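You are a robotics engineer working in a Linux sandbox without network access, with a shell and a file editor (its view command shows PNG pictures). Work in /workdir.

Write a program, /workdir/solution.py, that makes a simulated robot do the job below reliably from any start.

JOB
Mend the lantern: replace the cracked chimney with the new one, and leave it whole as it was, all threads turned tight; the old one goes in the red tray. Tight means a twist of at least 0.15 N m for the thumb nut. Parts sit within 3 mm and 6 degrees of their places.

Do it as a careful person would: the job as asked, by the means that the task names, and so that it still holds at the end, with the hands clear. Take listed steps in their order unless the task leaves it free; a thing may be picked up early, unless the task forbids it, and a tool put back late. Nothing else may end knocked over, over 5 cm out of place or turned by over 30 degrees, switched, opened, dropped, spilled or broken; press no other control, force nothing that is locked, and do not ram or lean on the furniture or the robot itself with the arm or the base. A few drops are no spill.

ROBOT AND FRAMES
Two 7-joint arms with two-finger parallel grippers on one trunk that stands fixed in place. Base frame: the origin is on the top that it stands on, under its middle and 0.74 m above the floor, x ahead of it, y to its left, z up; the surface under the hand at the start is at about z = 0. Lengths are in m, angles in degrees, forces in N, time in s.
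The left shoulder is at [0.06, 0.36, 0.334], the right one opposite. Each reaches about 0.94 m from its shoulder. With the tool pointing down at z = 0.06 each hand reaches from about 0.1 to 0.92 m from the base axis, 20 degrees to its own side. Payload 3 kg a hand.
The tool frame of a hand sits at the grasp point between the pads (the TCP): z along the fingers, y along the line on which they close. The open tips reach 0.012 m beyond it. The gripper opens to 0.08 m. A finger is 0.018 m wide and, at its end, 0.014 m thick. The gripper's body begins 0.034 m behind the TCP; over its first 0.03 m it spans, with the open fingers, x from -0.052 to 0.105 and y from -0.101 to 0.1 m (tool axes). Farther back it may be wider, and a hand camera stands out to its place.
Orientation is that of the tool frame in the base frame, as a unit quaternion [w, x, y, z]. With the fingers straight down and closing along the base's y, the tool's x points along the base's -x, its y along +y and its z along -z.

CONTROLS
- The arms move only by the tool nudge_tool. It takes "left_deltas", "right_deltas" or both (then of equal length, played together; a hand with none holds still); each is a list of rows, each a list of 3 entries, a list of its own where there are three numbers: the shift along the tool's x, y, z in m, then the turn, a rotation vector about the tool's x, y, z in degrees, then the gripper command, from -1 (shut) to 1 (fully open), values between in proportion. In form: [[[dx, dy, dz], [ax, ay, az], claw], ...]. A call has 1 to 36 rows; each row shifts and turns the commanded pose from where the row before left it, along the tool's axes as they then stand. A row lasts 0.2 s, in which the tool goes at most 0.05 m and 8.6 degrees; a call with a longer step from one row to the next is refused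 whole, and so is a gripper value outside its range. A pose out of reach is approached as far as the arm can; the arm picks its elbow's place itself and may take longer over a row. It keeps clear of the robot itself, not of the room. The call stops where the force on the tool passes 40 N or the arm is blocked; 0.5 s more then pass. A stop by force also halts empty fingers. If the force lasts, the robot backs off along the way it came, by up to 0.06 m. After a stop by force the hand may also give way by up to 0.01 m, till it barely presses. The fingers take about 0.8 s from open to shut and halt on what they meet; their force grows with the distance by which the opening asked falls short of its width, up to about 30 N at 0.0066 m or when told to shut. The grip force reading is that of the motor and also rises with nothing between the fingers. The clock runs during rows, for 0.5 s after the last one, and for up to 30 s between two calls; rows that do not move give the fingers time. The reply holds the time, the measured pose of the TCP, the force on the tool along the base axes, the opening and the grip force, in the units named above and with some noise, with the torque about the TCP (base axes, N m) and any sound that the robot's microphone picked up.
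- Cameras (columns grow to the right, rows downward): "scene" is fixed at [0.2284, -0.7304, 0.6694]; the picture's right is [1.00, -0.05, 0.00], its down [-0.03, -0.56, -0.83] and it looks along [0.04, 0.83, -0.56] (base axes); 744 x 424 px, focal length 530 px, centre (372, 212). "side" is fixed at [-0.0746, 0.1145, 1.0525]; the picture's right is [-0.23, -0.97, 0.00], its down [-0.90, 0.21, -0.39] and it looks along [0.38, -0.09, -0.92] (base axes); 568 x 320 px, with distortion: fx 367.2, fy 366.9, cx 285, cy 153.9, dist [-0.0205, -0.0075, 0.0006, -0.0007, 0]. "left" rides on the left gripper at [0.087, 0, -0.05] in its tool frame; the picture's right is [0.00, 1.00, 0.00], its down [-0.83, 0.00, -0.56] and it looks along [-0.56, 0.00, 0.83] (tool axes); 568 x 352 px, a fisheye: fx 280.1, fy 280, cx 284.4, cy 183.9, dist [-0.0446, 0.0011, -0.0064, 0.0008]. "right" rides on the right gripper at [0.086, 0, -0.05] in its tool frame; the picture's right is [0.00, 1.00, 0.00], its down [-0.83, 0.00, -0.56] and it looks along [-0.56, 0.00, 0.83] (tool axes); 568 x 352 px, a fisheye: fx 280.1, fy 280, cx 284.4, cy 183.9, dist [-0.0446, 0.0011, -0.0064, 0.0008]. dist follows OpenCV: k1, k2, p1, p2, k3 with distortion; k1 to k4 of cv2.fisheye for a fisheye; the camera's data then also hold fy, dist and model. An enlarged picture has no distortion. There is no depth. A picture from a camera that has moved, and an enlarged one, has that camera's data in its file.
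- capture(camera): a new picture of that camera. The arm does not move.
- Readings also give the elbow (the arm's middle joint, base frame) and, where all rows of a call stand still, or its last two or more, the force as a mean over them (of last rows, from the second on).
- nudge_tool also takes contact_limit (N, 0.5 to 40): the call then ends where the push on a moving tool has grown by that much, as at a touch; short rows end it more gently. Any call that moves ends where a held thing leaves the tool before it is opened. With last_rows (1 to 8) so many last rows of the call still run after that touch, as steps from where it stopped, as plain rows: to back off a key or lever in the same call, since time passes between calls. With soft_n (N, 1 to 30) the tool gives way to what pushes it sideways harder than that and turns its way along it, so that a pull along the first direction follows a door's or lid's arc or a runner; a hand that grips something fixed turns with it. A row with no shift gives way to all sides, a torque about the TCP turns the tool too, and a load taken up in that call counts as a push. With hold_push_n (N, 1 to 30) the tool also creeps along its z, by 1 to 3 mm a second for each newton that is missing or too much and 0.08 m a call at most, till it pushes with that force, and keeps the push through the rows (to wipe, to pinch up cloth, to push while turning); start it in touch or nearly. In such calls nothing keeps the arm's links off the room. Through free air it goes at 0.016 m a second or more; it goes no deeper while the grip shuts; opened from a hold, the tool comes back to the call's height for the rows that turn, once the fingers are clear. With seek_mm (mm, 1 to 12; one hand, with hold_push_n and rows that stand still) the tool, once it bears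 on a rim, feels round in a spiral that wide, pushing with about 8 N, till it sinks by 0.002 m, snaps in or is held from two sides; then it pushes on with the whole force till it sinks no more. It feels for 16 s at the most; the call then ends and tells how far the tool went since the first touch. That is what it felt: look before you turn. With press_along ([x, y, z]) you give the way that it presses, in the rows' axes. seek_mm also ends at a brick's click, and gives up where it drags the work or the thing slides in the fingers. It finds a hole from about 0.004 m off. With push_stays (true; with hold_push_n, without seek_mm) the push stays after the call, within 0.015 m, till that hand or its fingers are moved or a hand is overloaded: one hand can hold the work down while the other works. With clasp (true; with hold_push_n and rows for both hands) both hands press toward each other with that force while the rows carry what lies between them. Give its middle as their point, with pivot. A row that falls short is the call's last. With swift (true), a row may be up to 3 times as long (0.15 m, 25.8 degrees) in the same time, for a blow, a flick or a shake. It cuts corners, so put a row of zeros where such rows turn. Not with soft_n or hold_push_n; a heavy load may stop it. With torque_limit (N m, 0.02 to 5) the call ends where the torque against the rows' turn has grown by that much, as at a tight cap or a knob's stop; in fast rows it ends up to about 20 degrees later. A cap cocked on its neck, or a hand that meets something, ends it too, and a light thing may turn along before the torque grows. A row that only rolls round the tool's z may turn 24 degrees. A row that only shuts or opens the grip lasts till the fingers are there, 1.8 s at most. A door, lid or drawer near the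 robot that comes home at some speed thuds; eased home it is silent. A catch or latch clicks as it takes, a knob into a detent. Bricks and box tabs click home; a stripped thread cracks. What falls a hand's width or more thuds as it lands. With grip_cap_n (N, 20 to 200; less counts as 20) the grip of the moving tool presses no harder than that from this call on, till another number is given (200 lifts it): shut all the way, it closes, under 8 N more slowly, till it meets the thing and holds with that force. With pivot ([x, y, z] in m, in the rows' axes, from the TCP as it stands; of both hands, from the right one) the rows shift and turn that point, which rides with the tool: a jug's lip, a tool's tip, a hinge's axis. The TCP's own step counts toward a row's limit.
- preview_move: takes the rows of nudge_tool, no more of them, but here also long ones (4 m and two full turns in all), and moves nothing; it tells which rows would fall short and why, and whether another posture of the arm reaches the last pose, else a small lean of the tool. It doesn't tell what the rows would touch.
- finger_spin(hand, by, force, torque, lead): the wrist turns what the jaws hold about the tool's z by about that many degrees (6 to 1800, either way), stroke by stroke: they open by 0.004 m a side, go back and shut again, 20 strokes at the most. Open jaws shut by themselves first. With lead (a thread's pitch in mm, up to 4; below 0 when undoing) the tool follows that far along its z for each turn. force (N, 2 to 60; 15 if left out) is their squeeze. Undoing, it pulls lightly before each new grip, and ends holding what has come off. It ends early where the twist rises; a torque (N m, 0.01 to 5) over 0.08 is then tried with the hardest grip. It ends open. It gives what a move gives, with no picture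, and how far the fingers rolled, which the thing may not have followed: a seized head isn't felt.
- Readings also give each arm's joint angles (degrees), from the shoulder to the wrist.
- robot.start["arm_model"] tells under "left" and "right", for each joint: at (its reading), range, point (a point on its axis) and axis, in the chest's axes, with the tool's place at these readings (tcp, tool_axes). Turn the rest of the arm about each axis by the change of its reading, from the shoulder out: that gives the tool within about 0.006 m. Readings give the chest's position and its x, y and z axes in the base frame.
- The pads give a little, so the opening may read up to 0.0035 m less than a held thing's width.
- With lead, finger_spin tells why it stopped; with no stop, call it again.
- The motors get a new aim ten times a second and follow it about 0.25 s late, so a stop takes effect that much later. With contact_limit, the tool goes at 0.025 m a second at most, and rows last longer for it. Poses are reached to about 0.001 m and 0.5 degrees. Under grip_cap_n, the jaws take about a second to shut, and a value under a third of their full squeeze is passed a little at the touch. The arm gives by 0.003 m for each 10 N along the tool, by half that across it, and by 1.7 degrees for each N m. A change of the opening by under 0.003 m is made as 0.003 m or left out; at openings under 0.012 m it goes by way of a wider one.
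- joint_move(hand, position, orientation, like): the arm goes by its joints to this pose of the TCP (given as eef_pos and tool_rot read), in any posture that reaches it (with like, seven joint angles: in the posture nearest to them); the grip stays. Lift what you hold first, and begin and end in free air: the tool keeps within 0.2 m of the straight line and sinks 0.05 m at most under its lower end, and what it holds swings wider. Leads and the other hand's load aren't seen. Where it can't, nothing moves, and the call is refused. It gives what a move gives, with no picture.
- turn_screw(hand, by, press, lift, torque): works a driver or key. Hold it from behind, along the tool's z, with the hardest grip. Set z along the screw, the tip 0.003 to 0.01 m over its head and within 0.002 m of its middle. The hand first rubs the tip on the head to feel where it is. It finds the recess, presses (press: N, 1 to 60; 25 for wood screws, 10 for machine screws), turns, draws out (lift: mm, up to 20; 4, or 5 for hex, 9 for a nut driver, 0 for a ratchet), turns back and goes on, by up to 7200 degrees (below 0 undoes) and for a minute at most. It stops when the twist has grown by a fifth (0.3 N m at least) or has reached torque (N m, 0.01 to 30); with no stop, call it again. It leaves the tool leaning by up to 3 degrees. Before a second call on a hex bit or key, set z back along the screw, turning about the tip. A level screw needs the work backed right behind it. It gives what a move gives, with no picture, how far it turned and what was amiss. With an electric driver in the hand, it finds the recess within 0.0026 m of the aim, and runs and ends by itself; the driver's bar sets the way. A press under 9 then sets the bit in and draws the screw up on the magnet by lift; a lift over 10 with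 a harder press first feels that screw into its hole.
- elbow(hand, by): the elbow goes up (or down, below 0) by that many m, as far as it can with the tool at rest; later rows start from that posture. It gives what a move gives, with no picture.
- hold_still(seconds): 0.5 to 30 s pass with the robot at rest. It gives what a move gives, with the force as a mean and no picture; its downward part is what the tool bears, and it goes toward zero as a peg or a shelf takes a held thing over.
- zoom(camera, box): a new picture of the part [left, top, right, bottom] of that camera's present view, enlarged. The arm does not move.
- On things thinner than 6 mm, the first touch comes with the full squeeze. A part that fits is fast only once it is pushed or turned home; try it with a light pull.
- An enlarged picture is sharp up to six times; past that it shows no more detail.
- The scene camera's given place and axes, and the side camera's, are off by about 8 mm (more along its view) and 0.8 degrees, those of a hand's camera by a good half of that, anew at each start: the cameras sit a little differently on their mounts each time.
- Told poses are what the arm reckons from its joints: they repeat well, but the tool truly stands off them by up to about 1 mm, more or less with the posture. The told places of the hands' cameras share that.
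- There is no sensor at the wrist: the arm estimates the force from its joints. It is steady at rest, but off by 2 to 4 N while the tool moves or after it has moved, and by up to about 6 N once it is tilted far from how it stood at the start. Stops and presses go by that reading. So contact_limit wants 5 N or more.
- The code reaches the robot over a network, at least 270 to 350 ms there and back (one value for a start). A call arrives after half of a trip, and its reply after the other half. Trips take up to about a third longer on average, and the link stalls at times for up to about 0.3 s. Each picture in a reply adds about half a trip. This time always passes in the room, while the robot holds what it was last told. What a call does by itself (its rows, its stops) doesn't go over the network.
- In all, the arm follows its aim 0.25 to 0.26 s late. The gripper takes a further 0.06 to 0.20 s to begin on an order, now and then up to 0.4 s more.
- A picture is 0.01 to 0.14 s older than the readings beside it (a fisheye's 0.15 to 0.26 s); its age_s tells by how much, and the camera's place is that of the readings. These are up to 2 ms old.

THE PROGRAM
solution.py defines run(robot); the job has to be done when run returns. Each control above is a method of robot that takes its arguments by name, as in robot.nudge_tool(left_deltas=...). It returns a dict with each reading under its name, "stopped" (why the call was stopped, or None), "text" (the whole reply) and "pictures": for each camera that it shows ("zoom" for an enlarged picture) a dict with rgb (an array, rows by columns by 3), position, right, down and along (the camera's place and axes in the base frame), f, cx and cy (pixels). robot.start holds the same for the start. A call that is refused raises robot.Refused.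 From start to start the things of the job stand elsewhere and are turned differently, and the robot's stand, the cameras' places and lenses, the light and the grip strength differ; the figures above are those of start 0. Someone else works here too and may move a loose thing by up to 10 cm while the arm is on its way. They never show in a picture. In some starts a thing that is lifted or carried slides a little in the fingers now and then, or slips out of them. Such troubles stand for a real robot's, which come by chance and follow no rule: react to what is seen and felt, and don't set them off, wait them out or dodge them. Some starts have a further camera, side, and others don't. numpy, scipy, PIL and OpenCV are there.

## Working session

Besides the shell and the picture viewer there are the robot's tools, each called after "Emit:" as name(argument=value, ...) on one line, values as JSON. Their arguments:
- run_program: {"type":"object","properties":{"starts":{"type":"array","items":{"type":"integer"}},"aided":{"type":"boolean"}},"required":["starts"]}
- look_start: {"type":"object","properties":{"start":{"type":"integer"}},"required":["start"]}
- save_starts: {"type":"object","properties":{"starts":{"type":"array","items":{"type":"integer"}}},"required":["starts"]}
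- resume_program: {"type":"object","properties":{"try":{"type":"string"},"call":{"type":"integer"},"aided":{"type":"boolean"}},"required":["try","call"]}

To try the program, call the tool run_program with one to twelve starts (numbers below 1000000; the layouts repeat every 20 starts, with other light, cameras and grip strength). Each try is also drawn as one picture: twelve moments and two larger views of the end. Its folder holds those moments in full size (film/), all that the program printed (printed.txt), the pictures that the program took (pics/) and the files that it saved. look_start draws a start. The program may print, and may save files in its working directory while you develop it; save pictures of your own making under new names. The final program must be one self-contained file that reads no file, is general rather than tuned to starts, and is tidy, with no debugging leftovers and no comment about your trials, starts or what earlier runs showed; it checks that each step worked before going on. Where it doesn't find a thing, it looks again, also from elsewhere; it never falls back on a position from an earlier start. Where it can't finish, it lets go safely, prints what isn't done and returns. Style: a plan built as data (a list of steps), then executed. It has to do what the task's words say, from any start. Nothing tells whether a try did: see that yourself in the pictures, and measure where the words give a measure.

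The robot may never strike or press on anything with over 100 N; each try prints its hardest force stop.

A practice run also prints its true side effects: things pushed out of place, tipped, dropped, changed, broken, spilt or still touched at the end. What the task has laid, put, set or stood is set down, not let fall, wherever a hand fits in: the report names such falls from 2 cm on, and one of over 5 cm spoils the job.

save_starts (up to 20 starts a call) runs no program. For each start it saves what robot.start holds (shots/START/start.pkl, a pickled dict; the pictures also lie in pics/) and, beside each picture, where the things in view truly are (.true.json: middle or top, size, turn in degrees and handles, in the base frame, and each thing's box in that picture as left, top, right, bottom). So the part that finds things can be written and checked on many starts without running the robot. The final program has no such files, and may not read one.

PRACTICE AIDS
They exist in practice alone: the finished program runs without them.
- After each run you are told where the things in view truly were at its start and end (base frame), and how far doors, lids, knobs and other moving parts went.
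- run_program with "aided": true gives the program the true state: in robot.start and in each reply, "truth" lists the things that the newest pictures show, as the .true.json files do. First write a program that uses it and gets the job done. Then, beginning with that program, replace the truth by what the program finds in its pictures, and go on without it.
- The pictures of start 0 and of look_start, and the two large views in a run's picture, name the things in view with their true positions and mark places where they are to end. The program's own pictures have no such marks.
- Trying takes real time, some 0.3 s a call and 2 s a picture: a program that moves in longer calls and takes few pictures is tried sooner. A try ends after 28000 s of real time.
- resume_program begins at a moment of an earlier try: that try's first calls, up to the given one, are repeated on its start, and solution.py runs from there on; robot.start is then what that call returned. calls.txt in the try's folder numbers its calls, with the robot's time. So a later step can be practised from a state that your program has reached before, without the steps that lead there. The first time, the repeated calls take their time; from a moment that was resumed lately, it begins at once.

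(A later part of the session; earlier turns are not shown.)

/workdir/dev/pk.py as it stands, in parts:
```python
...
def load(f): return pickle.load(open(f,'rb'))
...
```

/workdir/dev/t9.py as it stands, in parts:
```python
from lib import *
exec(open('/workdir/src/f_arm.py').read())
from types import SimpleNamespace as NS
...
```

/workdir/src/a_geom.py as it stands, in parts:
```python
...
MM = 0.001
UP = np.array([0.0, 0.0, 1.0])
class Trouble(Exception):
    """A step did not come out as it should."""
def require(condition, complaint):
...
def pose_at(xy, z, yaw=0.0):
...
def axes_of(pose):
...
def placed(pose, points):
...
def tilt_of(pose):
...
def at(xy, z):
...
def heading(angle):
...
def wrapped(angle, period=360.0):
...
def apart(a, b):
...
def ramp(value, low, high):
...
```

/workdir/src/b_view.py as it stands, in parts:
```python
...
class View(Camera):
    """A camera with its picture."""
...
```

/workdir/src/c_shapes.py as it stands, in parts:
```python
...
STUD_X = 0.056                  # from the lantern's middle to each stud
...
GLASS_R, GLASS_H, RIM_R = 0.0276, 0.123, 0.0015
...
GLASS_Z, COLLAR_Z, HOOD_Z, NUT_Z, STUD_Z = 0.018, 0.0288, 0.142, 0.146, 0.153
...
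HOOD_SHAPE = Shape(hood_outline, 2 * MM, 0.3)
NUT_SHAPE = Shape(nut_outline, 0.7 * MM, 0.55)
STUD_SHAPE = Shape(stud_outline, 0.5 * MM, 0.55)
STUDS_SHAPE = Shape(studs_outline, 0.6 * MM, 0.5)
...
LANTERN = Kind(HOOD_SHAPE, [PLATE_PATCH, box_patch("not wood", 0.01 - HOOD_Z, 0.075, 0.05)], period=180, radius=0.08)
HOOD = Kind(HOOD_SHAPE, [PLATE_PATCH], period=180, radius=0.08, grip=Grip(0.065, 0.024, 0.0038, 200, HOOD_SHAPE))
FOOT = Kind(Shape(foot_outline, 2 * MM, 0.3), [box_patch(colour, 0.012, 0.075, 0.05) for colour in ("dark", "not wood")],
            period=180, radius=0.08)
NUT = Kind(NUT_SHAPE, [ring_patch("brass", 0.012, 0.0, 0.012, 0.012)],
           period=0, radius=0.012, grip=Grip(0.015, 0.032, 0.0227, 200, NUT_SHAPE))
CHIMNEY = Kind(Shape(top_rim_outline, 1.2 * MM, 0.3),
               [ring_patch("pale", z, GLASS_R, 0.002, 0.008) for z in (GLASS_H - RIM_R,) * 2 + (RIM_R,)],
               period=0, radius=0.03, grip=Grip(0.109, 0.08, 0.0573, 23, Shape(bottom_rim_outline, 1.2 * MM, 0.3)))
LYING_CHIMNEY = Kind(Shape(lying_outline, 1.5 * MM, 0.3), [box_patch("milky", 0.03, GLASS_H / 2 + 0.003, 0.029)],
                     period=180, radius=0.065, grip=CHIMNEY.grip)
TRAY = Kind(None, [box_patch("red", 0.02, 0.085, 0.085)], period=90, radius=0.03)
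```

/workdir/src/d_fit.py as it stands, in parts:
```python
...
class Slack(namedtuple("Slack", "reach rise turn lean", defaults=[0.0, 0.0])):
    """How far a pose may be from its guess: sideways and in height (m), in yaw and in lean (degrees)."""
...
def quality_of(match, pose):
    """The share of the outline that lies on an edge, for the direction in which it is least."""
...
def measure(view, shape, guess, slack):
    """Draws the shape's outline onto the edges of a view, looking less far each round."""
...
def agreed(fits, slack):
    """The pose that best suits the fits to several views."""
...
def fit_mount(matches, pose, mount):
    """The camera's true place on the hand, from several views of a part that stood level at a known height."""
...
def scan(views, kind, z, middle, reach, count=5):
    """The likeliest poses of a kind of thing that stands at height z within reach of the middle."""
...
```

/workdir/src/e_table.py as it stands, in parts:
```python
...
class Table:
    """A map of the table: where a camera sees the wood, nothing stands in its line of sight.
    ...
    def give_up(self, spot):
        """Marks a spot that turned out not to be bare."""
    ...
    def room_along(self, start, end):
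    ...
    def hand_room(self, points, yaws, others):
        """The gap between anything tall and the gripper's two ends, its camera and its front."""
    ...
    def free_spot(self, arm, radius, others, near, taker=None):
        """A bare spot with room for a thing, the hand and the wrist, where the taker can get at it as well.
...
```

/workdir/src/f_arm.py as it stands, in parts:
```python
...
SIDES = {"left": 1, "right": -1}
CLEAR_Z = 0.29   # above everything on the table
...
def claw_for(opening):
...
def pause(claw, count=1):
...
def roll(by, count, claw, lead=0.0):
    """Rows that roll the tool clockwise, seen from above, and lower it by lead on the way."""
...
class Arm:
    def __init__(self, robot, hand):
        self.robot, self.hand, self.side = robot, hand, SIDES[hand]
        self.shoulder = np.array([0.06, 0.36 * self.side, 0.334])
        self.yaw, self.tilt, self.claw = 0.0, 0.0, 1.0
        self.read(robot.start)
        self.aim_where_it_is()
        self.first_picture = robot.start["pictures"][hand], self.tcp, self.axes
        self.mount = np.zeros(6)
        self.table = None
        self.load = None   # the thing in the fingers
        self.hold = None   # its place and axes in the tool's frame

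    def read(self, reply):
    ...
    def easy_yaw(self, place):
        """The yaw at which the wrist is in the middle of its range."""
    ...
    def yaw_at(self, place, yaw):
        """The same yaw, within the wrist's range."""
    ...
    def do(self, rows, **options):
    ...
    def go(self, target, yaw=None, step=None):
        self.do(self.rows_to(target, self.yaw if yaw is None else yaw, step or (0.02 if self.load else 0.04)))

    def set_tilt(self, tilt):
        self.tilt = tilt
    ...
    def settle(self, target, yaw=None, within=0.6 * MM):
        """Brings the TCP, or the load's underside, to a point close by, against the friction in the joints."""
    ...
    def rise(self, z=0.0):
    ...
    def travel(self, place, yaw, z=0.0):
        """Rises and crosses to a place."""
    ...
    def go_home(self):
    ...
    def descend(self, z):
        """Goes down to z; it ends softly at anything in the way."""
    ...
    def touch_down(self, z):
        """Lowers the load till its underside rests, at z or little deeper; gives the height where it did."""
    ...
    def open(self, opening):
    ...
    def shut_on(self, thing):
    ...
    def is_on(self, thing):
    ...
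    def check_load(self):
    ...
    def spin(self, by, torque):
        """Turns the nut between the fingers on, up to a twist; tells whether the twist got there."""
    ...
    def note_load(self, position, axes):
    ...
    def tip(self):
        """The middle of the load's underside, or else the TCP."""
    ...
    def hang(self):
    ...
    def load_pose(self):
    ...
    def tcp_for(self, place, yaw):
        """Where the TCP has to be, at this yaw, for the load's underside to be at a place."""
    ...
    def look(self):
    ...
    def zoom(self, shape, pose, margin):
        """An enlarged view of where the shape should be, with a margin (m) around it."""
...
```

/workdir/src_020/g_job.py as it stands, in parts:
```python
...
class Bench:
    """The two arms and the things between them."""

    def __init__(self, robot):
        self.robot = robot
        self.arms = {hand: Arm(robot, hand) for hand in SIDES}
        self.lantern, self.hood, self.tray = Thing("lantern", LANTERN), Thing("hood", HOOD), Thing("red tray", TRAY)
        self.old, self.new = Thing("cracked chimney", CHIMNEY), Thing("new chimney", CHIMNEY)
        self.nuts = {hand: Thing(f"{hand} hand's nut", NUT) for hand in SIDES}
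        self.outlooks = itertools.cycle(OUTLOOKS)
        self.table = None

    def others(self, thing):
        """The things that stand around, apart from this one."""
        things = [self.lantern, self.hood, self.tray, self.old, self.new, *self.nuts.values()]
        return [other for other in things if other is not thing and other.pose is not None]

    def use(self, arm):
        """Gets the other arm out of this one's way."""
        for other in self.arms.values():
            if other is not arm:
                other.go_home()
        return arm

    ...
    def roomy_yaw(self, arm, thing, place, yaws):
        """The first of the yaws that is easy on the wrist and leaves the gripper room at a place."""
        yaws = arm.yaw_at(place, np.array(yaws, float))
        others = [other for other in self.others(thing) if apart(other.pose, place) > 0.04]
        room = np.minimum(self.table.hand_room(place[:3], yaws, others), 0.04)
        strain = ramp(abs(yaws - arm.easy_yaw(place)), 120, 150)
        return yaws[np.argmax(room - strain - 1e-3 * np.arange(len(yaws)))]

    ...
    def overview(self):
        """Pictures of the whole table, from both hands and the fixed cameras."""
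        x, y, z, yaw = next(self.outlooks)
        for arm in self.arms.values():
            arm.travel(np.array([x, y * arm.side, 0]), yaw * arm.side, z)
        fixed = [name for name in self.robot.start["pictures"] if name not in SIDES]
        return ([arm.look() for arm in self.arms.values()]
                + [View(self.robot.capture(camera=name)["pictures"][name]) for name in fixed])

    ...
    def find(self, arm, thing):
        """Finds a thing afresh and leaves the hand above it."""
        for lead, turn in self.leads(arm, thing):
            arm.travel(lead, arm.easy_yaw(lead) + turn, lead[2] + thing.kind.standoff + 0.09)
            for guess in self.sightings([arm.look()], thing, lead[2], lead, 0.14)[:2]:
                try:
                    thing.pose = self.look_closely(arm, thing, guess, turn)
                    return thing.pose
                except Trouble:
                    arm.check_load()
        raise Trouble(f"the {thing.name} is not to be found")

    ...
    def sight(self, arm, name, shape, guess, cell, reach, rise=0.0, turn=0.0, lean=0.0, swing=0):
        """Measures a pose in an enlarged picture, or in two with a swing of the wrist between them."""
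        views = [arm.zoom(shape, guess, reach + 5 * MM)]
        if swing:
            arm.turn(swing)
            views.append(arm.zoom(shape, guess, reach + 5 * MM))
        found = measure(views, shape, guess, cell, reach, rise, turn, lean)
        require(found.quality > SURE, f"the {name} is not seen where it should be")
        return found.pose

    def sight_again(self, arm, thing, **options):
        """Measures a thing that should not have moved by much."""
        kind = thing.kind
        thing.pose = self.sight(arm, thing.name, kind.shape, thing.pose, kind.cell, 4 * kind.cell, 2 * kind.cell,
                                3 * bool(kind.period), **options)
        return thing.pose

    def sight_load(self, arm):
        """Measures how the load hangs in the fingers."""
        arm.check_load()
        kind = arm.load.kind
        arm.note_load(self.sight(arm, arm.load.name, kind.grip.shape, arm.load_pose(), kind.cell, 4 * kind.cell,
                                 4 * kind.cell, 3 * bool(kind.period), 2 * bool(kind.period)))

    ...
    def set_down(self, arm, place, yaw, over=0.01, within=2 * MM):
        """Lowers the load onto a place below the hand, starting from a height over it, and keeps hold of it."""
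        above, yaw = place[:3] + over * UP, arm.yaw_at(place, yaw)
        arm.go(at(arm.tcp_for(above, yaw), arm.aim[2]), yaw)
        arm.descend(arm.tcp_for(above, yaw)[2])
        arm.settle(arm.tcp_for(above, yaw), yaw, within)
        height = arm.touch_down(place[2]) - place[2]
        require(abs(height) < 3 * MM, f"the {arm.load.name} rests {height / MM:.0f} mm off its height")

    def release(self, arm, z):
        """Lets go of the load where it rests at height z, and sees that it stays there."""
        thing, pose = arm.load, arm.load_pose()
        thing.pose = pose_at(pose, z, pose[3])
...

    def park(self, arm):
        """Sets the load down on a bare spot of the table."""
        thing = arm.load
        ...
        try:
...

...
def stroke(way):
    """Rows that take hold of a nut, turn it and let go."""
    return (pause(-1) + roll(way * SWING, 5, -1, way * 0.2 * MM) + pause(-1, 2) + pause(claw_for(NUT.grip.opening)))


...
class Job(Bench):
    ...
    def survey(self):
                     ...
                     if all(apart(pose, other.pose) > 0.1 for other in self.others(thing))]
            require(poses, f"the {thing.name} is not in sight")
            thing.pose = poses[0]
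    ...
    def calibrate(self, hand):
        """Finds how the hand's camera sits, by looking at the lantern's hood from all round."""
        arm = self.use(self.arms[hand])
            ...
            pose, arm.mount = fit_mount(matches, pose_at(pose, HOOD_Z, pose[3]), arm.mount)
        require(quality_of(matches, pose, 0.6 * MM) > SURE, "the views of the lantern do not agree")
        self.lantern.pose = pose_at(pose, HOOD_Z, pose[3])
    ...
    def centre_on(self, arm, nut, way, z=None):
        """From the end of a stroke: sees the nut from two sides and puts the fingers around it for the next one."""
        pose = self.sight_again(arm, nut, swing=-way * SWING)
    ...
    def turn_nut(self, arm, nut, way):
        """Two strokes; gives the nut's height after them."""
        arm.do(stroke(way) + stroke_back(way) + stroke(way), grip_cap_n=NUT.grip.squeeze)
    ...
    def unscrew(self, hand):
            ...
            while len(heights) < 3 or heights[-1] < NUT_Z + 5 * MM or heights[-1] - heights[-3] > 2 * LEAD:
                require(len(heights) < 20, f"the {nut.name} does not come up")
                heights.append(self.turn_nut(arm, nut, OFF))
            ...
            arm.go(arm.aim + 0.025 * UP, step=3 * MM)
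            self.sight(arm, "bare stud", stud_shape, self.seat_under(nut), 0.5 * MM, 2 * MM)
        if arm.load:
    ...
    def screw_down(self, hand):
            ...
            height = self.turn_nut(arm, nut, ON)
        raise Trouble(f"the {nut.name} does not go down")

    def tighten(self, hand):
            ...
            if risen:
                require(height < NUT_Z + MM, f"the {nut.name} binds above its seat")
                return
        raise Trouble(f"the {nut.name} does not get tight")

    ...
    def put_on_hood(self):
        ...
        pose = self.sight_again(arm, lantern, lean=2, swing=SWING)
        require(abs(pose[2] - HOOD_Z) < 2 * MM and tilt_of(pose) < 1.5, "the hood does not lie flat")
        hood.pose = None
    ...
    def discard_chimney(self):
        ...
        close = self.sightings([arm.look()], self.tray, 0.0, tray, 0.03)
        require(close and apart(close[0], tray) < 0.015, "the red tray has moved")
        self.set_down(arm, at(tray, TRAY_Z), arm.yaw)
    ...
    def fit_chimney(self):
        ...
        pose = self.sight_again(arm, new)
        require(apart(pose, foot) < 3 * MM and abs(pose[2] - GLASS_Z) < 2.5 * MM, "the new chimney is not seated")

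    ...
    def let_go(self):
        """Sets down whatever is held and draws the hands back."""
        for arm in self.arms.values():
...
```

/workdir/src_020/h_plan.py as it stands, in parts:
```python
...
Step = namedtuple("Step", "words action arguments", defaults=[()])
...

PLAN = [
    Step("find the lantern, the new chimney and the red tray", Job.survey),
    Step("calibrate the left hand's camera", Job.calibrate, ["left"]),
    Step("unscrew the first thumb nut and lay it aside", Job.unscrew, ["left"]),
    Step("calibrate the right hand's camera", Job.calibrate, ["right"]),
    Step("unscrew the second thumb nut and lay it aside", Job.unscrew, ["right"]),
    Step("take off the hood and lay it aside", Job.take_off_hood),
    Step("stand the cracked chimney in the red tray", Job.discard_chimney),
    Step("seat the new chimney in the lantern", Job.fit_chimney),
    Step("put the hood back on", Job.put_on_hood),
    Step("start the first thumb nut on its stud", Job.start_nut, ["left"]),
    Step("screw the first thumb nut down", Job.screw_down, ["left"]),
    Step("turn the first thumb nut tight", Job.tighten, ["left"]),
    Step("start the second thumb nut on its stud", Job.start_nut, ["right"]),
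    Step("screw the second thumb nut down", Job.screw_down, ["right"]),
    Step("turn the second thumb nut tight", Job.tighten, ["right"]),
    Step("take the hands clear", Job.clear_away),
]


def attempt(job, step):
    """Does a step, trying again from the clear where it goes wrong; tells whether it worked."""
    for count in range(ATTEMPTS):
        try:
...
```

```bash
cd /workdir && python3 - <<'E'
p='src/f_arm.py'; s=open(p).read()
s=s.replace('''step or (0.02 if self.load else 0.04)))
''','''step or (0.02 if self.load else 0.04)))
        require(apart(self.tcp, target) < 0.02, f"the {self.hand} arm does not reach that far")
''')
open(p,'w').write(s)
E
cat > src/g_bench.py <<'E'


# ---------------------------------------------------------------- finding and handling things

LIKELY = 0.2     # the least colour score worth a closer look
LOOK_Z = 0.37    # the TCP's height for a look around
TRAY_Z = 0.005   # the floor of either tray
RAKE = 35        # the hand's tilt for taking up a chimney that lies
# Where the left hand looks at the whole table from (x, y, z, yaw); the right one mirrors it.
OUTLOOKS = [(0.4, 0.4, 0.45, -90), (0.28, 0.32, 0.48, -35), (0.55, 0.36, 0.42, -125)]


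class Thing:
    """A thing of the job: the kinds that it can look like, and how and where it was last known to be."""

    def __init__(self, name, *kinds):
        self.name, self.kinds = name, kinds
        self.kind, self.pose = kinds[0], None

    def slack(self, reach, rise, turn, lean=0.0):
        return Slack(reach, rise, turn, lean) if self.kind.period else Slack(reach, rise)


class Bench:
    """The two arms and the things between them."""

    def __init__(self, robot):
        self.robot = robot
        self.arms = {hand: Arm(robot, hand) for hand in SIDES}
        self.foot, self.hood, self.tray = Thing("lantern's foot", FOOT), Thing("hood", HOOD), Thing("red tray", TRAY)
        self.old, self.new = (Thing(f"{state} chimney", CHIMNEY, LYING_CHIMNEY) for state in ("cracked", "new"))
        self.nuts = [Thing(f"{which} thumb nut", NUT) for which in ("first", "second")]
        self.things = [self.foot, self.hood, self.tray, self.old, self.new, *self.nuts]
        self.outlooks = itertools.cycle(OUTLOOKS)
        self.table = None

    def others(self, thing):
        """The things that stand around, apart from this one."""
        return [other for other in self.things if other is not thing and other.pose is not None]

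    def on_lantern(self, thing):
        return apart(thing.pose, self.foot.pose) < 0.07 and thing.pose[2] > GLASS_Z - 6 * MM

    # Choosing an arm and a yaw

    def use(self, arm):
        """Gets the other arm out of this one's way."""
        for other in self.arms.values():
            if other is not arm:
                other.go_home()
        return arm

    def arm_for(self, *places, yaw=None):
        """The arm with the easiest and clearest way to all of the places."""
        def effort(arm, place):
            twisted = 0.0 if yaw is None else abs(wrapped(yaw - arm.easy_yaw(place)))
            room = min(self.table.room_along(place, (place[:3] + arm.shoulder) / 2), 0.1)
            return arm.strain(place) + ramp(twisted, 100, 125) + 0.1 * (apart(place, arm.shoulder) - room + twisted / 300)

        return self.use(min(self.arms.values(), key=lambda arm: sum(effort(arm, place) for place in places)))

    def roomy_yaw(self, arm, thing, place, yaws):
        """The first of the yaws that is easy on the wrist and leaves the gripper room at a place."""
        yaws = arm.yaw_at(place, np.array(yaws, float))
        others = [other for other in self.others(thing) if apart(other.pose, place) > 0.04]
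        room = np.minimum(self.table.hand_room(place[:3], yaws, others), 0.04)
        strain = ramp(abs(yaws - arm.easy_yaw(place)), 120, 150)
        return yaws[np.argmax(room - strain - 1e-3 * np.arange(len(yaws)))]

    def working_yaw(self, arm, thing, pose):
        """The hand's yaw for taking a thing from a pose or putting it there."""
        easy = arm.easy_yaw(pose)
        if thing.kind.period:
            yaws = easy + wrapped(pose[3] - easy, 180) + np.array([0, 180])
        elif thing.kind is CHIMNEY and apart(pose, self.foot.pose) < 0.03:
            yaws = sorted(self.foot.pose[3] + np.array([35, -35, 145, -145]), key=lambda yaw: abs(wrapped(yaw - easy)))
        else:
            yaws = easy + np.array([0, 20, -20, 40, -40, 60, -60, 80, -80, 100, -100])
        return self.roomy_yaw(arm, thing, pose, yaws)

    # Finding

    def overview(self):
        """Pictures of the whole table, from both hands and the fixed cameras."""
        x, y, z, yaw = next(self.outlooks)
        for arm in self.arms.values():
            arm.travel(np.array([x, y * arm.side, 0]), yaw * arm.side, z)
        fixed = [name for name in self.robot.start["pictures"] if name not in SIDES]
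        return ([arm.look() for arm in self.arms.values()]
                + [View(self.robot.capture(camera=name)["pictures"][name]) for name in fixed])

    def sightings(self, views, thing, z, middle=(0.48, 0.0), reach=(0.42, 0.58)):
        """The likely kinds and poses of a thing, best first, leaving out where its twin stands."""
        twins = [other for other in self.others(thing) if other.kinds[0] is thing.kinds[0]]
        found = [(score * (1.0 if self.table.room(pose[None, :3])[0] > 0 else 0.5), kind, pose)
                 for kind in thing.kinds for pose, score in scan(views, kind, z, middle, reach)
                 if score > LIKELY and all(apart(pose, twin.pose) > 1.5 * twin.kind.radius for twin in twins)]
        return [(kind, pose) for _, kind, pose in sorted(found, key=lambda entry: -entry[0])]

    def guesses(self, arm, thing):
        """Where a thing may be: where it was, then what shows around there, then all over the table."""
        def around(place, turn):
            arm.travel(place, arm.easy_yaw(place) + turn, LOOK_Z)
            return self.sightings([arm.look()], thing, place[2], place, 0.2)[:2]

        last = thing.pose
        if thing.kind.shape:
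            yield thing.kind, last
        for turn in (0, 90, -90):
            yield from around(last, turn)
        leads = self.sightings(self.overview(), thing, last[2])
        self.use(arm)
        for _, lead in leads[:4]:
            yield from around(lead, 0)

    def find(self, arm, thing):
        """Finds a thing afresh and leaves the hand high above it."""
        last = thing.kind, thing.pose
        for thing.kind, guess in self.guesses(arm, thing):
            try:
                thing.pose = self.look_closely(arm, thing, guess)
                return thing.pose
            except Trouble:
                thing.kind, thing.pose = last
                arm.check_load()
        raise Trouble(f"the {thing.name} is not to be found")

    def look_closely(self, arm, thing, guess):
        if thing.kind.shape is None:
            return guess
        arm.travel(guess, self.working_yaw(arm, thing, guess))
        may_lean = thing.kind.grip and guess[2] < COLLAR_Z
        pose = self.sight(arm, thing.name, thing.kind.shape, guess, thing.slack(0.012, 0.01, 8, 6 if may_lean else 0))
        if tilt_of(pose) < 2.5:
            pose[4:] = 0
        pose[3] = thing.pose[3] + wrapped(pose[3] - thing.pose[3], 180)
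        return pose

    def sight(self, arm, name, shape, guess, slack, move=None):
        """Measures a pose in an enlarged picture; given a move, in one before it and one after it."""
        def glance():
            fit = measure(arm.zoom(shape, guess, slack.reach + 5 * MM), shape, guess, slack)
            require(fit.quality > shape.sure, f"the {name} is not seen where it should be")
            return fit

        fits = [glance()]
        if move:
            move()
            fits.append(glance())
        pose = agreed(fits, slack) if move else fits[0].pose
        pose[2] = max(pose[2], 0.0)
        return pose

    def sight_again(self, arm, thing, move=None, lean=0.0):
        """Measures a thing that should not have moved by much."""
        cell = thing.kind.shape.cell
        thing.pose = self.sight(arm, thing.name, thing.kind.shape, thing.pose, thing.slack(5 * cell, 3 * cell, 3, lean), move)
        return thing.pose

    def sight_load(self, arm):
        """Measures how the load hangs in the fingers."""
        arm.check_load()
        thing, shape = arm.load, arm.load.kind.grip.shape
        pose = self.sight(arm, thing.name, shape, arm.load_pose(), thing.slack(7 * shape.cell, 6 * shape.cell, 3, 4))
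        arm.note_load(pose[:3], axes_of(pose))

    # Handling

    def pick(self, arm, thing):
        """Takes up a thing that has just been found."""
        def grasp_point():
            return placed(thing.pose, thing.kind.grip.z * UP)

        arm.open(thing.kind.grip.opening)
        arm.go(at(grasp_point(), arm.aim[2]), self.working_yaw(arm, thing, thing.pose))
        arm.descend(grasp_point()[2])
        turned = thing.pose[3] - self.sight_again(arm, thing)[3]
        arm.settle(grasp_point(), arm.yaw - turned)
        arm.shut_on(thing)
        arm.go(arm.aim + 0.025 * UP, step=5 * MM)
        arm.check_load()

    def pick_fallen(self, arm, chimney):
        """Takes a lying chimney by one end, with the hand raked, and turns it upright in the air."""
        pose = self.sight_again(arm, chimney, lambda: arm.go(arm.aim + 0.1 * heading(arm.yaw + 90)), lean=4)
        ends = {turn: placed(pose, (GLASS_H / 2 - 0.015) * heading(turn) + (GLASS_R + 4.5 * MM) * UP) for turn in (0, 180)}
        rooms = {turn: min(self.table.hand_room(end + ahead * heading(pose[3] + turn), pose[3] + turn, self.others(chimney))
                           for ahead in np.array([0.0, 0.06, 0.12])[:, None, None])[0] for turn, end in ends.items()}
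        twists = {turn: abs(wrapped(pose[3] + turn - arm.easy_yaw(pose))) for turn in ends}
        turn = max(ends, key=lambda turn: min(rooms[turn], 0.04) - ramp(twists[turn], 120, 150))
        arm.open(chimney.kind.grip.opening)
        arm.travel(ends[turn], pose[3] + turn)
        arm.set_tilt(RAKE)
        arm.descend(ends[turn][2])
        arm.settle(ends[turn], within=1.5 * MM)
        arm.shut_on(chimney)
        upright = axes_of(pose_at(pose, 0, turn)) @ np.array([[0, 0, 1], [0, 1, 0], [-1, 0, 0]])
        arm.note_load(placed(pose, (GLASS_R + RIM_R) * UP - GLASS_H / 2 * heading(turn)), axes_of(pose) @ upright)
        chimney.kind = CHIMNEY
        arm.rise(CLEAR_Z + GLASS_H)
        arm.set_tilt(RAKE - 90)

    def fetch(self, arm, thing):
        """Takes a thing up. One that lies badly, or beyond this arm, is first stood on a better spot."""
        if arm.load is thing:
            return
        pose = self.find(arm, thing)
        if not self.on_lantern(thing) and (thing.kind is LYING_CHIMNEY or tilt_of(pose) or arm.strain(pose) > 0.7):
            helper = self.arm_for(pose)
            self.find(helper, thing)
            (self.pick_fallen if thing.kind is LYING_CHIMNEY else self.pick)(helper, thing)
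            self.park(helper, taker=arm)
            self.find(self.use(arm), thing)
        self.pick(arm, thing)

    def set_down(self, arm, place, yaw, over, within):
        """Lowers the load onto a place below the hand and keeps hold of it; gives how far above it it rests."""
        above, yaw = place[:3] + over * UP, arm.yaw_at(place, yaw)
        arm.go(at(arm.tcp_for(above, yaw), arm.aim[2]), yaw)
        arm.descend(arm.tcp_for(above, yaw)[2])
        arm.settle(above, yaw, within)
        return arm.touch_down(place[2]) - place[2]

    def put(self, arm, place, yaw, within):
        """Sets the load down exactly at a place and lets go."""
        height = self.set_down(arm, place, yaw, 0.016, within)
        require(abs(height) < 3 * MM, f"the {arm.load.name} rests {height / MM:.0f} mm off its height")
        self.release(arm, place[2])

    def release(self, arm, z):
        """Lets go of the load where it rests at height z, and sees that it stays there."""
        thing, pose = arm.load, arm.load_pose()
        thing.pose = pose_at(pose, z, pose[3])
        arm.open(thing.kind.grip.opening)
        arm.go(arm.aim + 0.04 * UP, step=0.01)
        arm.rise()
        self.sight_again(arm, thing)

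    def park(self, arm, taker=None):
        """Sets the load down on a bare spot of the table."""
        thing, leeway = arm.load, 0.02
        _, spot, yaw = self.table.free_spot(arm, thing.kind.radius, self.others(thing), self.foot.pose, taker)
        arm.travel(spot, yaw)
        with suppress(Trouble):
            if not arm.tilt:
                self.sight_load(arm)
                leeway = 3 * MM + thing.kind.radius * np.radians(tilt_of(arm.load_pose()))
        arm.check_load()
        try:
            require(self.set_down(arm, spot, yaw, leeway + 0.008, 2 * MM) < leeway, "the spot is not bare")
        except Trouble:
            self.table.give_up(spot)
            raise
        self.release(arm, 0.0)

    def recover(self):
        """After a step went wrong: brings the hands up into the clear, and empty."""
        for arm in self.arms.values():
            if arm.load and not arm.is_on(arm.load):
                thing, last, arm.load = arm.load, arm.tip(), None
                if apart(last, thing.pose) > 0.02:
                    thing.pose = pose_at(last, 0.0, thing.pose[3])
            if not arm.load and arm.claw == -1:
                arm.open(min(arm.opening + 0.012, 0.08))
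            arm.rise()
        for arm in self.arms.values():
            if arm.load:
                self.park(self.use(arm))
E
rm src/g_job.py; git status 2>/dev/null | head -1; mv src/h_plan.py src/i_plan.py
cat > src/h_job.py <<'E'


# ---------------------------------------------------------------- the steps of the job

ON, OFF = 1, -1   # the ways to turn a nut
SWING = 90        # a stroke's angle; its middle lies along the lantern's length
LEAD = 0.25 * MM  # how far a nut goes in a stroke
TIGHT = 0.15      # the twist (N m) that a nut has to bear


def stroke(way):
    """Rows that take hold of a nut, turn it and let go."""
    return pause(-1) + roll(way * SWING, 5, -1, way * 0.2 * MM) + pause(-1, 2) + pause(claw_for(NUT.grip.opening))


def stroke_back(way):
    claw = claw_for(NUT.grip.opening)
    return roll(-way * SWING, 4, claw) + pause(claw, 2)


class Job(Bench):
    """Each step can be tried again with empty hands, from what is then seen."""

    def outward(self, end):
        """The bearing from the lantern's middle to the stud at its end 0 or 1."""
        return self.foot.pose[3] + 180 * end

    def seat(self, end):
        return pose_at(self.foot.pose[:3] + STUD_X * heading(self.outward(end)), NUT_Z)

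    def place_lantern(self, pose, *parts):
        """Notes where the lantern is, and with it the parts that are on it."""
        for thing in self.things:
            if thing in parts or thing is not self.foot and thing.pose is not None and self.on_lantern(thing):
                offset = (thing.pose[:3] - self.foot.pose[:3]) @ axes_of(self.foot.pose)
                turned = pose_at(pose, 0.0, pose[3])
                thing.pose = np.r_[placed(turned, offset), thing.pose[3:] + turned[3:] - self.foot.pose[3:]]

    def find_lantern(self, arm):
        """Finds the lantern by its hood or its foot, and takes what is on it to have moved along."""
        parts = [thing for thing in self.others(self.foot) if self.on_lantern(thing) and thing is not arm.load]
        before, guide = self.foot.pose, self.hood if self.hood in parts else self.foot
        pose = self.find(arm, guide)
        self.foot.pose = pose_at(pose, 0.0, before[3] + wrapped(pose[3] - before[3], 180))
        for part in parts:
            if part is not guide:
                part.pose = np.r_[placed(self.foot.pose, (part.pose[:3] - before[:3]) @ axes_of(before)), part.pose[3:]]
        return self.foot.pose

    def survey(self):
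        views = self.overview()
        self.table = Table(views + [View(picture) for picture in self.robot.start["pictures"].values()])
        for arm in self.arms.values():
            arm.table = self.table
        found = []
        for thing, kind, z in ((self.hood, LANTERN, HOOD_Z), (self.tray, TRAY, 0.0), (self.new, CHIMNEY, TRAY_Z)):
            poses = [pose for pose, score in scan(views, kind, z, (0.48, 0.0), (0.42, 0.58))
                     if score > LIKELY and all(apart(pose, other) > 0.1 for other in found)]
            require(poses, f"the {thing.name} is not in sight")
            thing.pose = poses[0]
            found.append(thing.pose)
        self.foot.pose, self.old.pose = (pose_at(self.hood.pose, z, self.hood.pose[3]) for z in (0.0, GLASS_Z))
        for end, nut in enumerate(self.nuts):
            nut.pose = self.seat(end)

    def calibrate(self, hand):
        """Finds how the hand's camera sits, by looking at the lantern's hood from all round."""
        arm = self.use(self.arms[hand])
        arm.open(NUT.grip.opening)
        arm.mount = np.zeros(6)
        self.find_lantern(arm)
        pose, matches = self.hood.pose, []
        for turn, z, aside in ((0, 0.29, 0), (90, 0.29, 0), (45, 0.36, 0.05), (-90, 0.29, 0), (-45, 0.27, 0)):
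            yaw = arm.easy_yaw(pose) + turn
            arm.go(at(pose[:3] + aside * heading(yaw + 90), z), yaw)
            matches.append(measure(arm.zoom(HOOD_SHAPE, pose, 0.02), HOOD_SHAPE, pose, Slack(0.018, 0.01, 3, 1)).match)
            pose, arm.mount = fit_mount(matches, pose_at(pose, HOOD_Z, pose[3]), arm.mount)
        require(min(quality_of(match, pose) for match in matches) > 0.2, "the views of the lantern do not agree")
        self.hood.pose = pose_at(pose, HOOD_Z, pose[3])

    def lay_aside(self, thing):
        """Puts a part of the lantern on the table, with the arm that holds it or else has the most room for it."""
        def ease(arm):
            room = self.table.free_spot(arm, thing.kind.radius, self.others(thing), self.foot.pose)[0]
            return 9 * (arm.load is thing) + min(room, 0.05) - arm.strain(thing.pose)

        arm = self.use(max(self.arms.values(), key=ease))
        if not arm.load and self.on_lantern(thing):
            self.find_lantern(arm)
        self.fetch(arm, thing)
        self.park(arm)

    # The nuts

    def arm_at(self, end):
        holding = [arm for arm in self.arms.values() if np.linalg.norm(arm.tcp - self.seat(end)[:3]) < 0.04]
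        return holding[0] if holding else self.arm_for(self.seat(end), yaw=self.outward(end))

    def centre_on(self, arm, nut, way):
        """From the end of a stroke: sees the nut from two sides and puts the fingers around it for the next one."""
        pose = self.sight_again(arm, nut, lambda: arm.turn(-way * SWING))
        target = at(pose, pose[2] + NUT.grip.z)
        if arm.aim[2] > target[2] + 5 * MM:
            arm.go(at(target, arm.aim[2]))
            arm.descend(target[2])
        arm.settle(target)
        return pose[2]

    def meet_nut(self, arm, end, way):
        """Has the open fingers around a nut on its stud; gives the nut's height."""
        nut = self.nuts[end]
        if arm.tcp[2] < STUD_Z + 0.02:
            return nut.pose[2]
        arm.open(NUT.grip.opening)
        self.find_lantern(arm)
        seat = self.seat(end)
        arm.go(at(seat, arm.aim[2]), arm.yaw_at(seat, self.outward(end)) - way * SWING / 2)
        arm.descend(NUT_Z + 0.042)
        nut.pose = self.sight(arm, nut.name, NUT_SHAPE, seat + [0, 0, 3 * MM, 0, 0, 0], Slack(5 * MM, 4 * MM))
        return self.centre_on(arm, nut, way)

    def turn_nut(self, arm, nut, way):
        """Two strokes; gives the nut's height after them."""
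        arm.do(stroke(way) + stroke_back(way) + stroke(way), grip_cap_n=NUT.grip.squeeze)
        nut.pose[2] -= 2 * way * LEAD
        return self.centre_on(arm, nut, way)

    def unscrew(self, end):
        arm, nut = self.arm_at(end), self.nuts[end]
        if not self.on_lantern(nut):
            return
        heights = [self.meet_nut(arm, end, OFF)]
        while len(heights) < 3 or heights[-1] < NUT_Z + 5.5 * MM or heights[-1] - heights[-3] > 2 * LEAD:
            require(len(heights) < 22, f"the {nut.name} does not come up")
            heights.append(self.turn_nut(arm, nut, OFF))
        grasp = arm.aim
        arm.shut_on(nut)
        arm.go(grasp + 0.025 * UP, step=3 * MM)
        try:
            self.sight(arm, "bare stud", STUD_SHAPE, pose_at(nut.pose, NUT_Z), Slack(3 * MM, 1.5 * MM))
        except Trouble:
            arm.check_load()
            arm.descend(grasp[2])
            arm.open(NUT.grip.opening)
            raise

    def start_nut(self, end):
        arm, nut = self.arm_at(end), self.nuts[end]
        if self.on_lantern(nut):
            self.meet_nut(arm, end, ON)
            return
        self.fetch(arm, nut)
        self.find_lantern(arm)
        self.sight_load(arm)
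        seat = self.seat(end)
        arm.go(at(seat, arm.aim[2]), arm.yaw_at(seat, self.outward(end)) - SWING / 2)
        arm.descend(STUD_Z + 0.022 + arm.hang())
        seat = self.sight(arm, "stud", STUD_SHAPE, seat, Slack(4 * MM, 1.5 * MM), lambda: arm.turn(-SWING))
        for _ in range(4):
            self.sight_load(arm)
            height = self.set_down(arm, at(seat, STUD_Z - 0.5 * MM), arm.yaw, 2.5 * MM, 0.45 * MM)
            self.sight_load(arm)
            if abs(height) < 2.5 * MM and apart(arm.tip(), seat) < MM:
                break
            arm.go(arm.aim + 5 * MM * UP)
        else:
            raise Trouble(f"the {nut.name} does not meet its stud")
        nut.pose, arm.load = pose_at(seat, STUD_Z - MM), None
        arm.do(stroke(ON))
        self.centre_on(arm, nut, ON)

    def screw_down(self, end):
        arm, nut = self.arm_at(end), self.nuts[end]
        height = self.meet_nut(arm, end, ON)
        for _ in range(20):
            if height < NUT_Z + 5 * LEAD:
                return
            height = self.turn_nut(arm, nut, ON)
        raise Trouble(f"the {nut.name} does not go down")

    def twist_borne(self, arm):
        """Turns the nut on a little with the hardest grip; gives the twist that goes as the fingers let go."""
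        arm.do(pause(-1) + roll(15, 5, -1) + pause(-1, 3), grip_cap_n=NUT.grip.squeeze)
        held = arm.twist
        arm.do(pause(claw_for(NUT.grip.opening), 4))
        return held - arm.twist

    def tighten(self, end):
        arm, nut = self.arm_at(end), self.nuts[end]
        self.meet_nut(arm, end, ON)
        for _ in range(14):
            start = arm.yaw
            tight = arm.spin(70, 1.3 * TIGHT) and self.twist_borne(arm) > 1.2 * TIGHT
            arm.open(NUT.grip.opening)
            arm.go(arm.aim, start - SWING)
            height = self.centre_on(arm, nut, ON)
            if tight:
                require(height < NUT_Z + MM, f"the {nut.name} binds above its seat")
                return
        raise Trouble(f"the {nut.name} does not get tight")

    # The chimneys and the hood

    def discard_chimney(self):
        old = self.old
        arm = self.arm_for(self.foot.pose, self.tray.pose)
        self.find(arm, self.tray)
        if self.on_lantern(old):
            self.find_lantern(arm)
        self.fetch(arm, old)
        tray = self.tray.pose
        arm.travel(tray, self.working_yaw(arm, old, tray))
        self.sight_load(arm)
        arm.descend(0.06 + arm.hang())
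        seen = self.sightings([arm.look()], self.tray, 0.0, tray, 0.03)
        require(seen and apart(seen[0][1], tray) < 0.02, "the red tray has moved")
        self.put(arm, at(tray, TRAY_Z), arm.yaw, 2 * MM)

    def fit_chimney(self):
        new = self.new
        arm = self.arm_for(new.pose, self.foot.pose, self.foot.pose)
        self.find_lantern(arm)
        self.fetch(arm, new)
        arm.travel(self.foot.pose, self.working_yaw(arm, new, self.foot.pose))
        foot = self.sight_again(arm, self.foot)
        self.sight_load(arm)
        self.put(arm, at(foot, GLASS_Z), arm.yaw, 0.6 * MM)
        foot = self.sight_again(arm, self.foot)
        require(apart(new.pose, foot) < 3 * MM and abs(new.pose[2] - GLASS_Z) < 3 * MM, "the new chimney is not seated")

    def put_on_hood(self):
        hood = self.hood
        arm = self.arm_for(hood.pose, self.foot.pose, self.foot.pose)
        foot = self.find_lantern(arm)
        self.fetch(arm, hood)
        yaw = self.working_yaw(arm, hood, foot)
        aside = 0.075 * heading(yaw + 90)
        arm.travel(foot[:3] + aside, yaw)
        studs = self.sight(arm, "pair of studs", STUDS_SHAPE, pose_at(foot, NUT_Z, foot[3]), Slack(5 * MM, 2 * MM, 2),
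                           lambda: arm.travel(foot[:3] - aside, yaw))
        self.sight_load(arm)
        require(tilt_of(arm.load_pose()) < 3, "the hood hangs askew")
        self.put(arm, at(studs, HOOD_Z), arm.yaw + wrapped(studs[3] - arm.load_pose()[3], 180), 0.5 * MM)
        pose = self.sight_again(arm, hood, lambda: arm.turn(wrapped(arm.yaw - arm.easy_yaw(foot)) > 0 and 90 or -90), lean=2)
        hood.pose = pose_at(pose, HOOD_Z, pose[3])
        require(abs(pose[2] - HOOD_Z) < 2 * MM and tilt_of(pose) < 1.5, "the hood does not lie flat")

    # The end

    def check_tray(self):
        """Sees that the cracked chimney still stands in the red tray, and puts it back if it does not."""
        arm = self.arm_for(self.tray.pose)
        if apart(self.find(arm, self.old), self.find(arm, self.tray)) > 0.045:
            self.discard_chimney()

    def clear_away(self):
        for arm in self.arms.values():
            arm.go_home()

    def let_go(self):
        """Sets down whatever is held and draws the hands back."""
        for _ in range(3):
            with suppress(Trouble, self.robot.Refused):
                self.recover()
                self.clear_away()
                return
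E
python3 - <<'E'
p='/workdir/src/h_job.py'; s=open(p).read()
a=s.index('    def place_lantern'); b=s.index('    def find_lantern')
s=s[:a]+s[b:]
s=s.replace("lambda: arm.turn(wrapped(arm.yaw - arm.easy_yaw(foot)) > 0 and 90 or -90), lean=2)","lambda: arm.turn(np.copysign(90, arm.yaw - arm.easy_yaw(foot))), lean=2)")
s=s.replace('''    def lay_aside(self, thing):
        """Puts a part of the lantern on the table, with the arm that holds it or else has the most room for it."""
''','''    def lay_aside(self, name):
        """Puts a part of the lantern on the table, with the arm that holds it or else has the most room for it."""
''').replace('''        arm = self.use(max(self.arms.values(), key=ease))''','''        thing = next(thing for thing in self.things if thing.name == name)
        arm = self.use(max(self.arms.values(), key=ease))''')
open(p,'w').write(s)
p='/workdir/src/i_plan.py'; s=open(p).read()
a=s.index('PLAN = ['); b=s.index('\n\ndef attempt')
s=s[:a]+'''PLAN = [
    Step("find the lantern, the new chimney and the red tray", Job.survey),
    Step("calibrate the left hand's camera", Job.calibrate, ["left"]),
    Step("calibrate the right hand's camera", Job.calibrate, ["right"]),
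    Step("unscrew the first thumb nut", Job.unscrew, [0]),
    Step("lay the first thumb nut aside", Job.lay_aside, ["first thumb nut"]),
    Step("unscrew the second thumb nut", Job.unscrew, [1]),
    Step("lay the second thumb nut aside", Job.lay_aside, ["second thumb nut"]),
    Step("take off the hood and lay it aside", Job.lay_aside, ["hood"]),
    Step("stand the cracked chimney in the red tray", Job.discard_chimney),
    Step("seat the new chimney in the lantern", Job.fit_chimney),
    Step("put the hood back on", Job.put_on_hood),
    Step("start the first thumb nut on its stud", Job.start_nut, [0]),
    Step("screw the first thumb nut down", Job.screw_down, [0]),
    Step("start the second thumb nut on its stud", Job.start_nut, [1]),
    Step("screw the second thumb nut down", Job.screw_down, [1]),
    Step("turn the second thumb nut tight", Job.tighten, [1]),
    Step("turn the first thumb nut tight", Job.tighten, [0]),
    Step("see that the cracked chimney is in the red tray", Job.check_tray),
    Step("take the hands clear", Job.clear_away),
]
'''+s[b:]
open(p,'w').write(s)
E
grep -n "Tz" runs/017_start1/printed.txt | head -3; grep -rn "hold\|Tz" runs/01[1-3]*/printed.txt | tail -20 | cut -c1-200
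```

```text
21:strokes 3 t=529.9 p=[0.4191 0.0684 0.1664] yaw=115.3 cmd=115.0 F=[0.6, -1.6, -1.4] Tz=-0.13 gap=0.0326 gf=0.1  foot [0.399, 0.016, 0.077] y69.0 |  nut [0.419, 0.069, 0.158] y70.0
22:strokes 5 t=539.1 p=[0.4188 0.0687 0.1654] yaw=115.2 cmd=115.0 F=[1.3, -0.7, -1.3] Tz=0.05 gap=0.0326 gf=0.0  foot [0.399, 0.016, 0.077] y69.0 |  nut [0.419, 0.069, 0.158] y-111.0
23:strokes 7 t=548.7 p=[0.4187 0.0689 0.1655] yaw=115.1 cmd=115.0 F=[0.1, -0.8, -0.4] Tz=0.01 gap=0.0326 gf=0.1  foot [0.399, 0.016, 0.077] y69.0 |  nut [0.419, 0.069, 0.157] y69.0
runs/013_start1/printed.txt:10:roll t=19.0 p=[0.4204 0.0681 0.1615] yaw=117.2 cmd=117.0 F=[5.1, 3.0, -0.1] Tz=-0.24 gap=0.0227 gf=36.2  foot [0.403, 0.015, 0.077] y72.0 |  nut [0.42, 0.068, 0.153] y-1
runs/013_start1/printed.txt:12:open t=21.1 p=[0.4204 0.0681 0.1615] yaw=117.3 cmd=117.0 F=[1.7, -0.6, 0.1] Tz=-0.22 gap=0.0298 gf=0.0  foot [0.403, 0.015, 0.077] y72.0 |  nut [0.42, 0.068, 0.153] y-10
runs/013_start1/printed.txt:13:back t=22.8 p=[0.4206 0.0669 0.161 ] yaw=26.6 cmd=27.0 F=[1.0, -0.9, -1.6] Tz=-0.27 gap=0.0298 gf=0.1  foot [0.403, 0.015, 0.077] y72.0 |  nut [0.42, 0.068, 0.153] y-108
runs/013_start1/printed.txt:14:close t=24.2 p=[0.4195 0.0684 0.1611] yaw=27.1 cmd=27.0 F=[1.7, 1.7, -0.3] Tz=-0.27 gap=0.0227 gf=35.8  foot [0.403, 0.015, 0.077] y72.0 |  nut [0.421, 0.068, 0.153] y-1
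runs/013_start1/printed.txt:16:roll t=25.8 p=[0.4204 0.0682 0.1614] yaw=117.3 cmd=117.0 F=[4.9, 4.3, -0.5] Tz=-0.17 gap=0.0227 gf=35.7  foot [0.403, 0.015, 0.077] y72.0 |  nut [0.42, 0.068, 0.154] y-1
runs/013_start1/printed.txt:18:open t=27.5 p=[0.4204 0.0681 0.1613] yaw=117.5 cmd=117.0 F=[2.2, 0.7, -1.0] Tz=-0.15 gap=0.0298 gf=0.1  foot [0.403, 0.015, 0.077] y72.0 |  nut [0.42, 0.068, 0.154] y-18
runs/013_start1/printed.txt:19:back t=29.1 p=[0.4201 0.0671 0.1614] yaw=26.5 cmd=27.0 F=[1.8, -0.9, -0.6] Tz=-0.21 gap=0.0298 gf=0.0  foot [0.403, 0.015, 0.077] y72.0 |  nut [0.42, 0.068, 0.154] y-18.
runs/013_start1/printed.txt:20:close t=30.4 p=[0.4195 0.0687 0.1615] yaw=27.0 cmd=27.0 F=[1.3, 2.0, -0.6] Tz=-0.21 gap=0.0227 gf=36.1  foot [0.403, 0.015, 0.077] y72.0 |  nut [0.42, 0.069, 0.154] y-18
runs/013_start1/printed.txt:22:roll t=32.0 p=[0.4204 0.0685 0.1617] yaw=117.1 cmd=117.0 F=[4.4, 2.9, -0.7] Tz=-0.08 gap=0.0227 gf=36.2  foot [0.403, 0.015, 0.077] y72.0 |  nut [0.42, 0.069, 0.154] y72
runs/013_start1/printed.txt:24:open t=33.7 p=[0.4204 0.0685 0.1617] yaw=116.9 cmd=117.0 F=[1.9, -0.9, -0.6] Tz=-0.1 gap=0.0298 gf=0.1  foot [0.403, 0.015, 0.077] y72.0 |  nut [0.42, 0.069, 0.154] y72.
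runs/013_start1/printed.txt:25:back t=35.3 p=[0.4199 0.0676 0.1613] yaw=26.7 cmd=27.0 F=[1.6, -1.4, -0.5] Tz=-0.18 gap=0.0298 gf=0.0  foot [0.403, 0.015, 0.077] y72.0 |  nut [0.42, 0.069, 0.154] y72.0
runs/013_start1/printed.txt:26:RECENTRE t=39.0 p=[0.42  0.069 0.162] yaw=27.2 cmd=27.0 F=[1.6, -1.5, -0.8] Tz=-0.2 gap=0.0298 gf=0.1  foot [0.403, 0.015, 0.077] y72.0 |  nut [0.42, 0.069, 0.154] y72.0
runs/013_start1/printed.txt:27:pause t=46.5 p=[0.4199 0.0698 0.1622] yaw=27.2 cmd=27.0 F=[0.3, -0.8, -1.1] Tz=-0.26 gap=0.0298 gf=0.1  foot [0.403, 0.015, 0.077] y72.0 |  nut [0.42, 0.069, 0.154] y-10
runs/013_start1/printed.txt:28:pause t=54.2 p=[0.4197 0.0697 0.1625] yaw=26.8 cmd=27.0 F=[1.3, -1.3, -0.6] Tz=-0.11 gap=0.0298 gf=0.0  foot [0.403, 0.016, 0.077] y72.0 |  nut [0.42, 0.069, 0.155] y73.
runs/013_start1/printed.txt:29:pause t=61.9 p=[0.4199 0.0695 0.1621] yaw=27.1 cmd=27.0 F=[2.1, -1.8, 0.4] Tz=-0.11 gap=0.0298 gf=0.0  foot [0.403, 0.016, 0.077] y72.0 |  nut [0.42, 0.069, 0.155] y-107
runs/013_start1/printed.txt:30:RECENTRE t=65.4 p=[0.4198 0.0693 0.1634] yaw=27.2 cmd=27.0 F=[1.7, -1.9, -0.4] Tz=-0.11 gap=0.0298 gf=0.0  foot [0.403, 0.016, 0.077] y72.0 |  nut [0.42, 0.069, 0.155] y
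runs/013_start1/printed.txt:31:fast t=71.4 p=[0.42   0.0693 0.163 ] yaw=26.8 cmd=27.0 F=[1.0, 0.7, -0.3] Tz=-0.13 gap=0.0298 gf=0.1  foot [0.403, 0.016, 0.077] y72.0 |  nut [0.42, 0.069, 0.156] y69.0
runs/013_start1/printed.txt:32:fast t=77.5 p=[0.4191 0.0694 0.1629] yaw=26.7 cmd=27.0 F=[1.7, -0.6, -0.6] Tz=-0.11 gap=0.0298 gf=0.0  foot [0.403, 0.016, 0.077] y72.0 |  nut [0.421, 0.069, 0.156] y-11
runs/013_start1/printed.txt:33:fast t=83.7 p=[0.4197 0.0693 0.1632] yaw=26.6 cmd=27.0 F=[1.6, -1.1, -1.3] Tz=-0.27 gap=0.0301 gf=0.1  foot [0.403, 0.016, 0.077] y72.0 |  nut [0.421, 0.069, 0.157] y62.
runs/013_start1/printed.txt:34:RECENTRE t=87.2 p=[0.4209 0.0684 0.165 ] yaw=27.1 cmd=27.0 F=[1.6, -0.6, -2.3] Tz=-0.31 gap=0.0301 gf=0.1  foot [0.403, 0.016, 0.077] y72.0 |  nut [0.421, 0.069, 0.157] 
```

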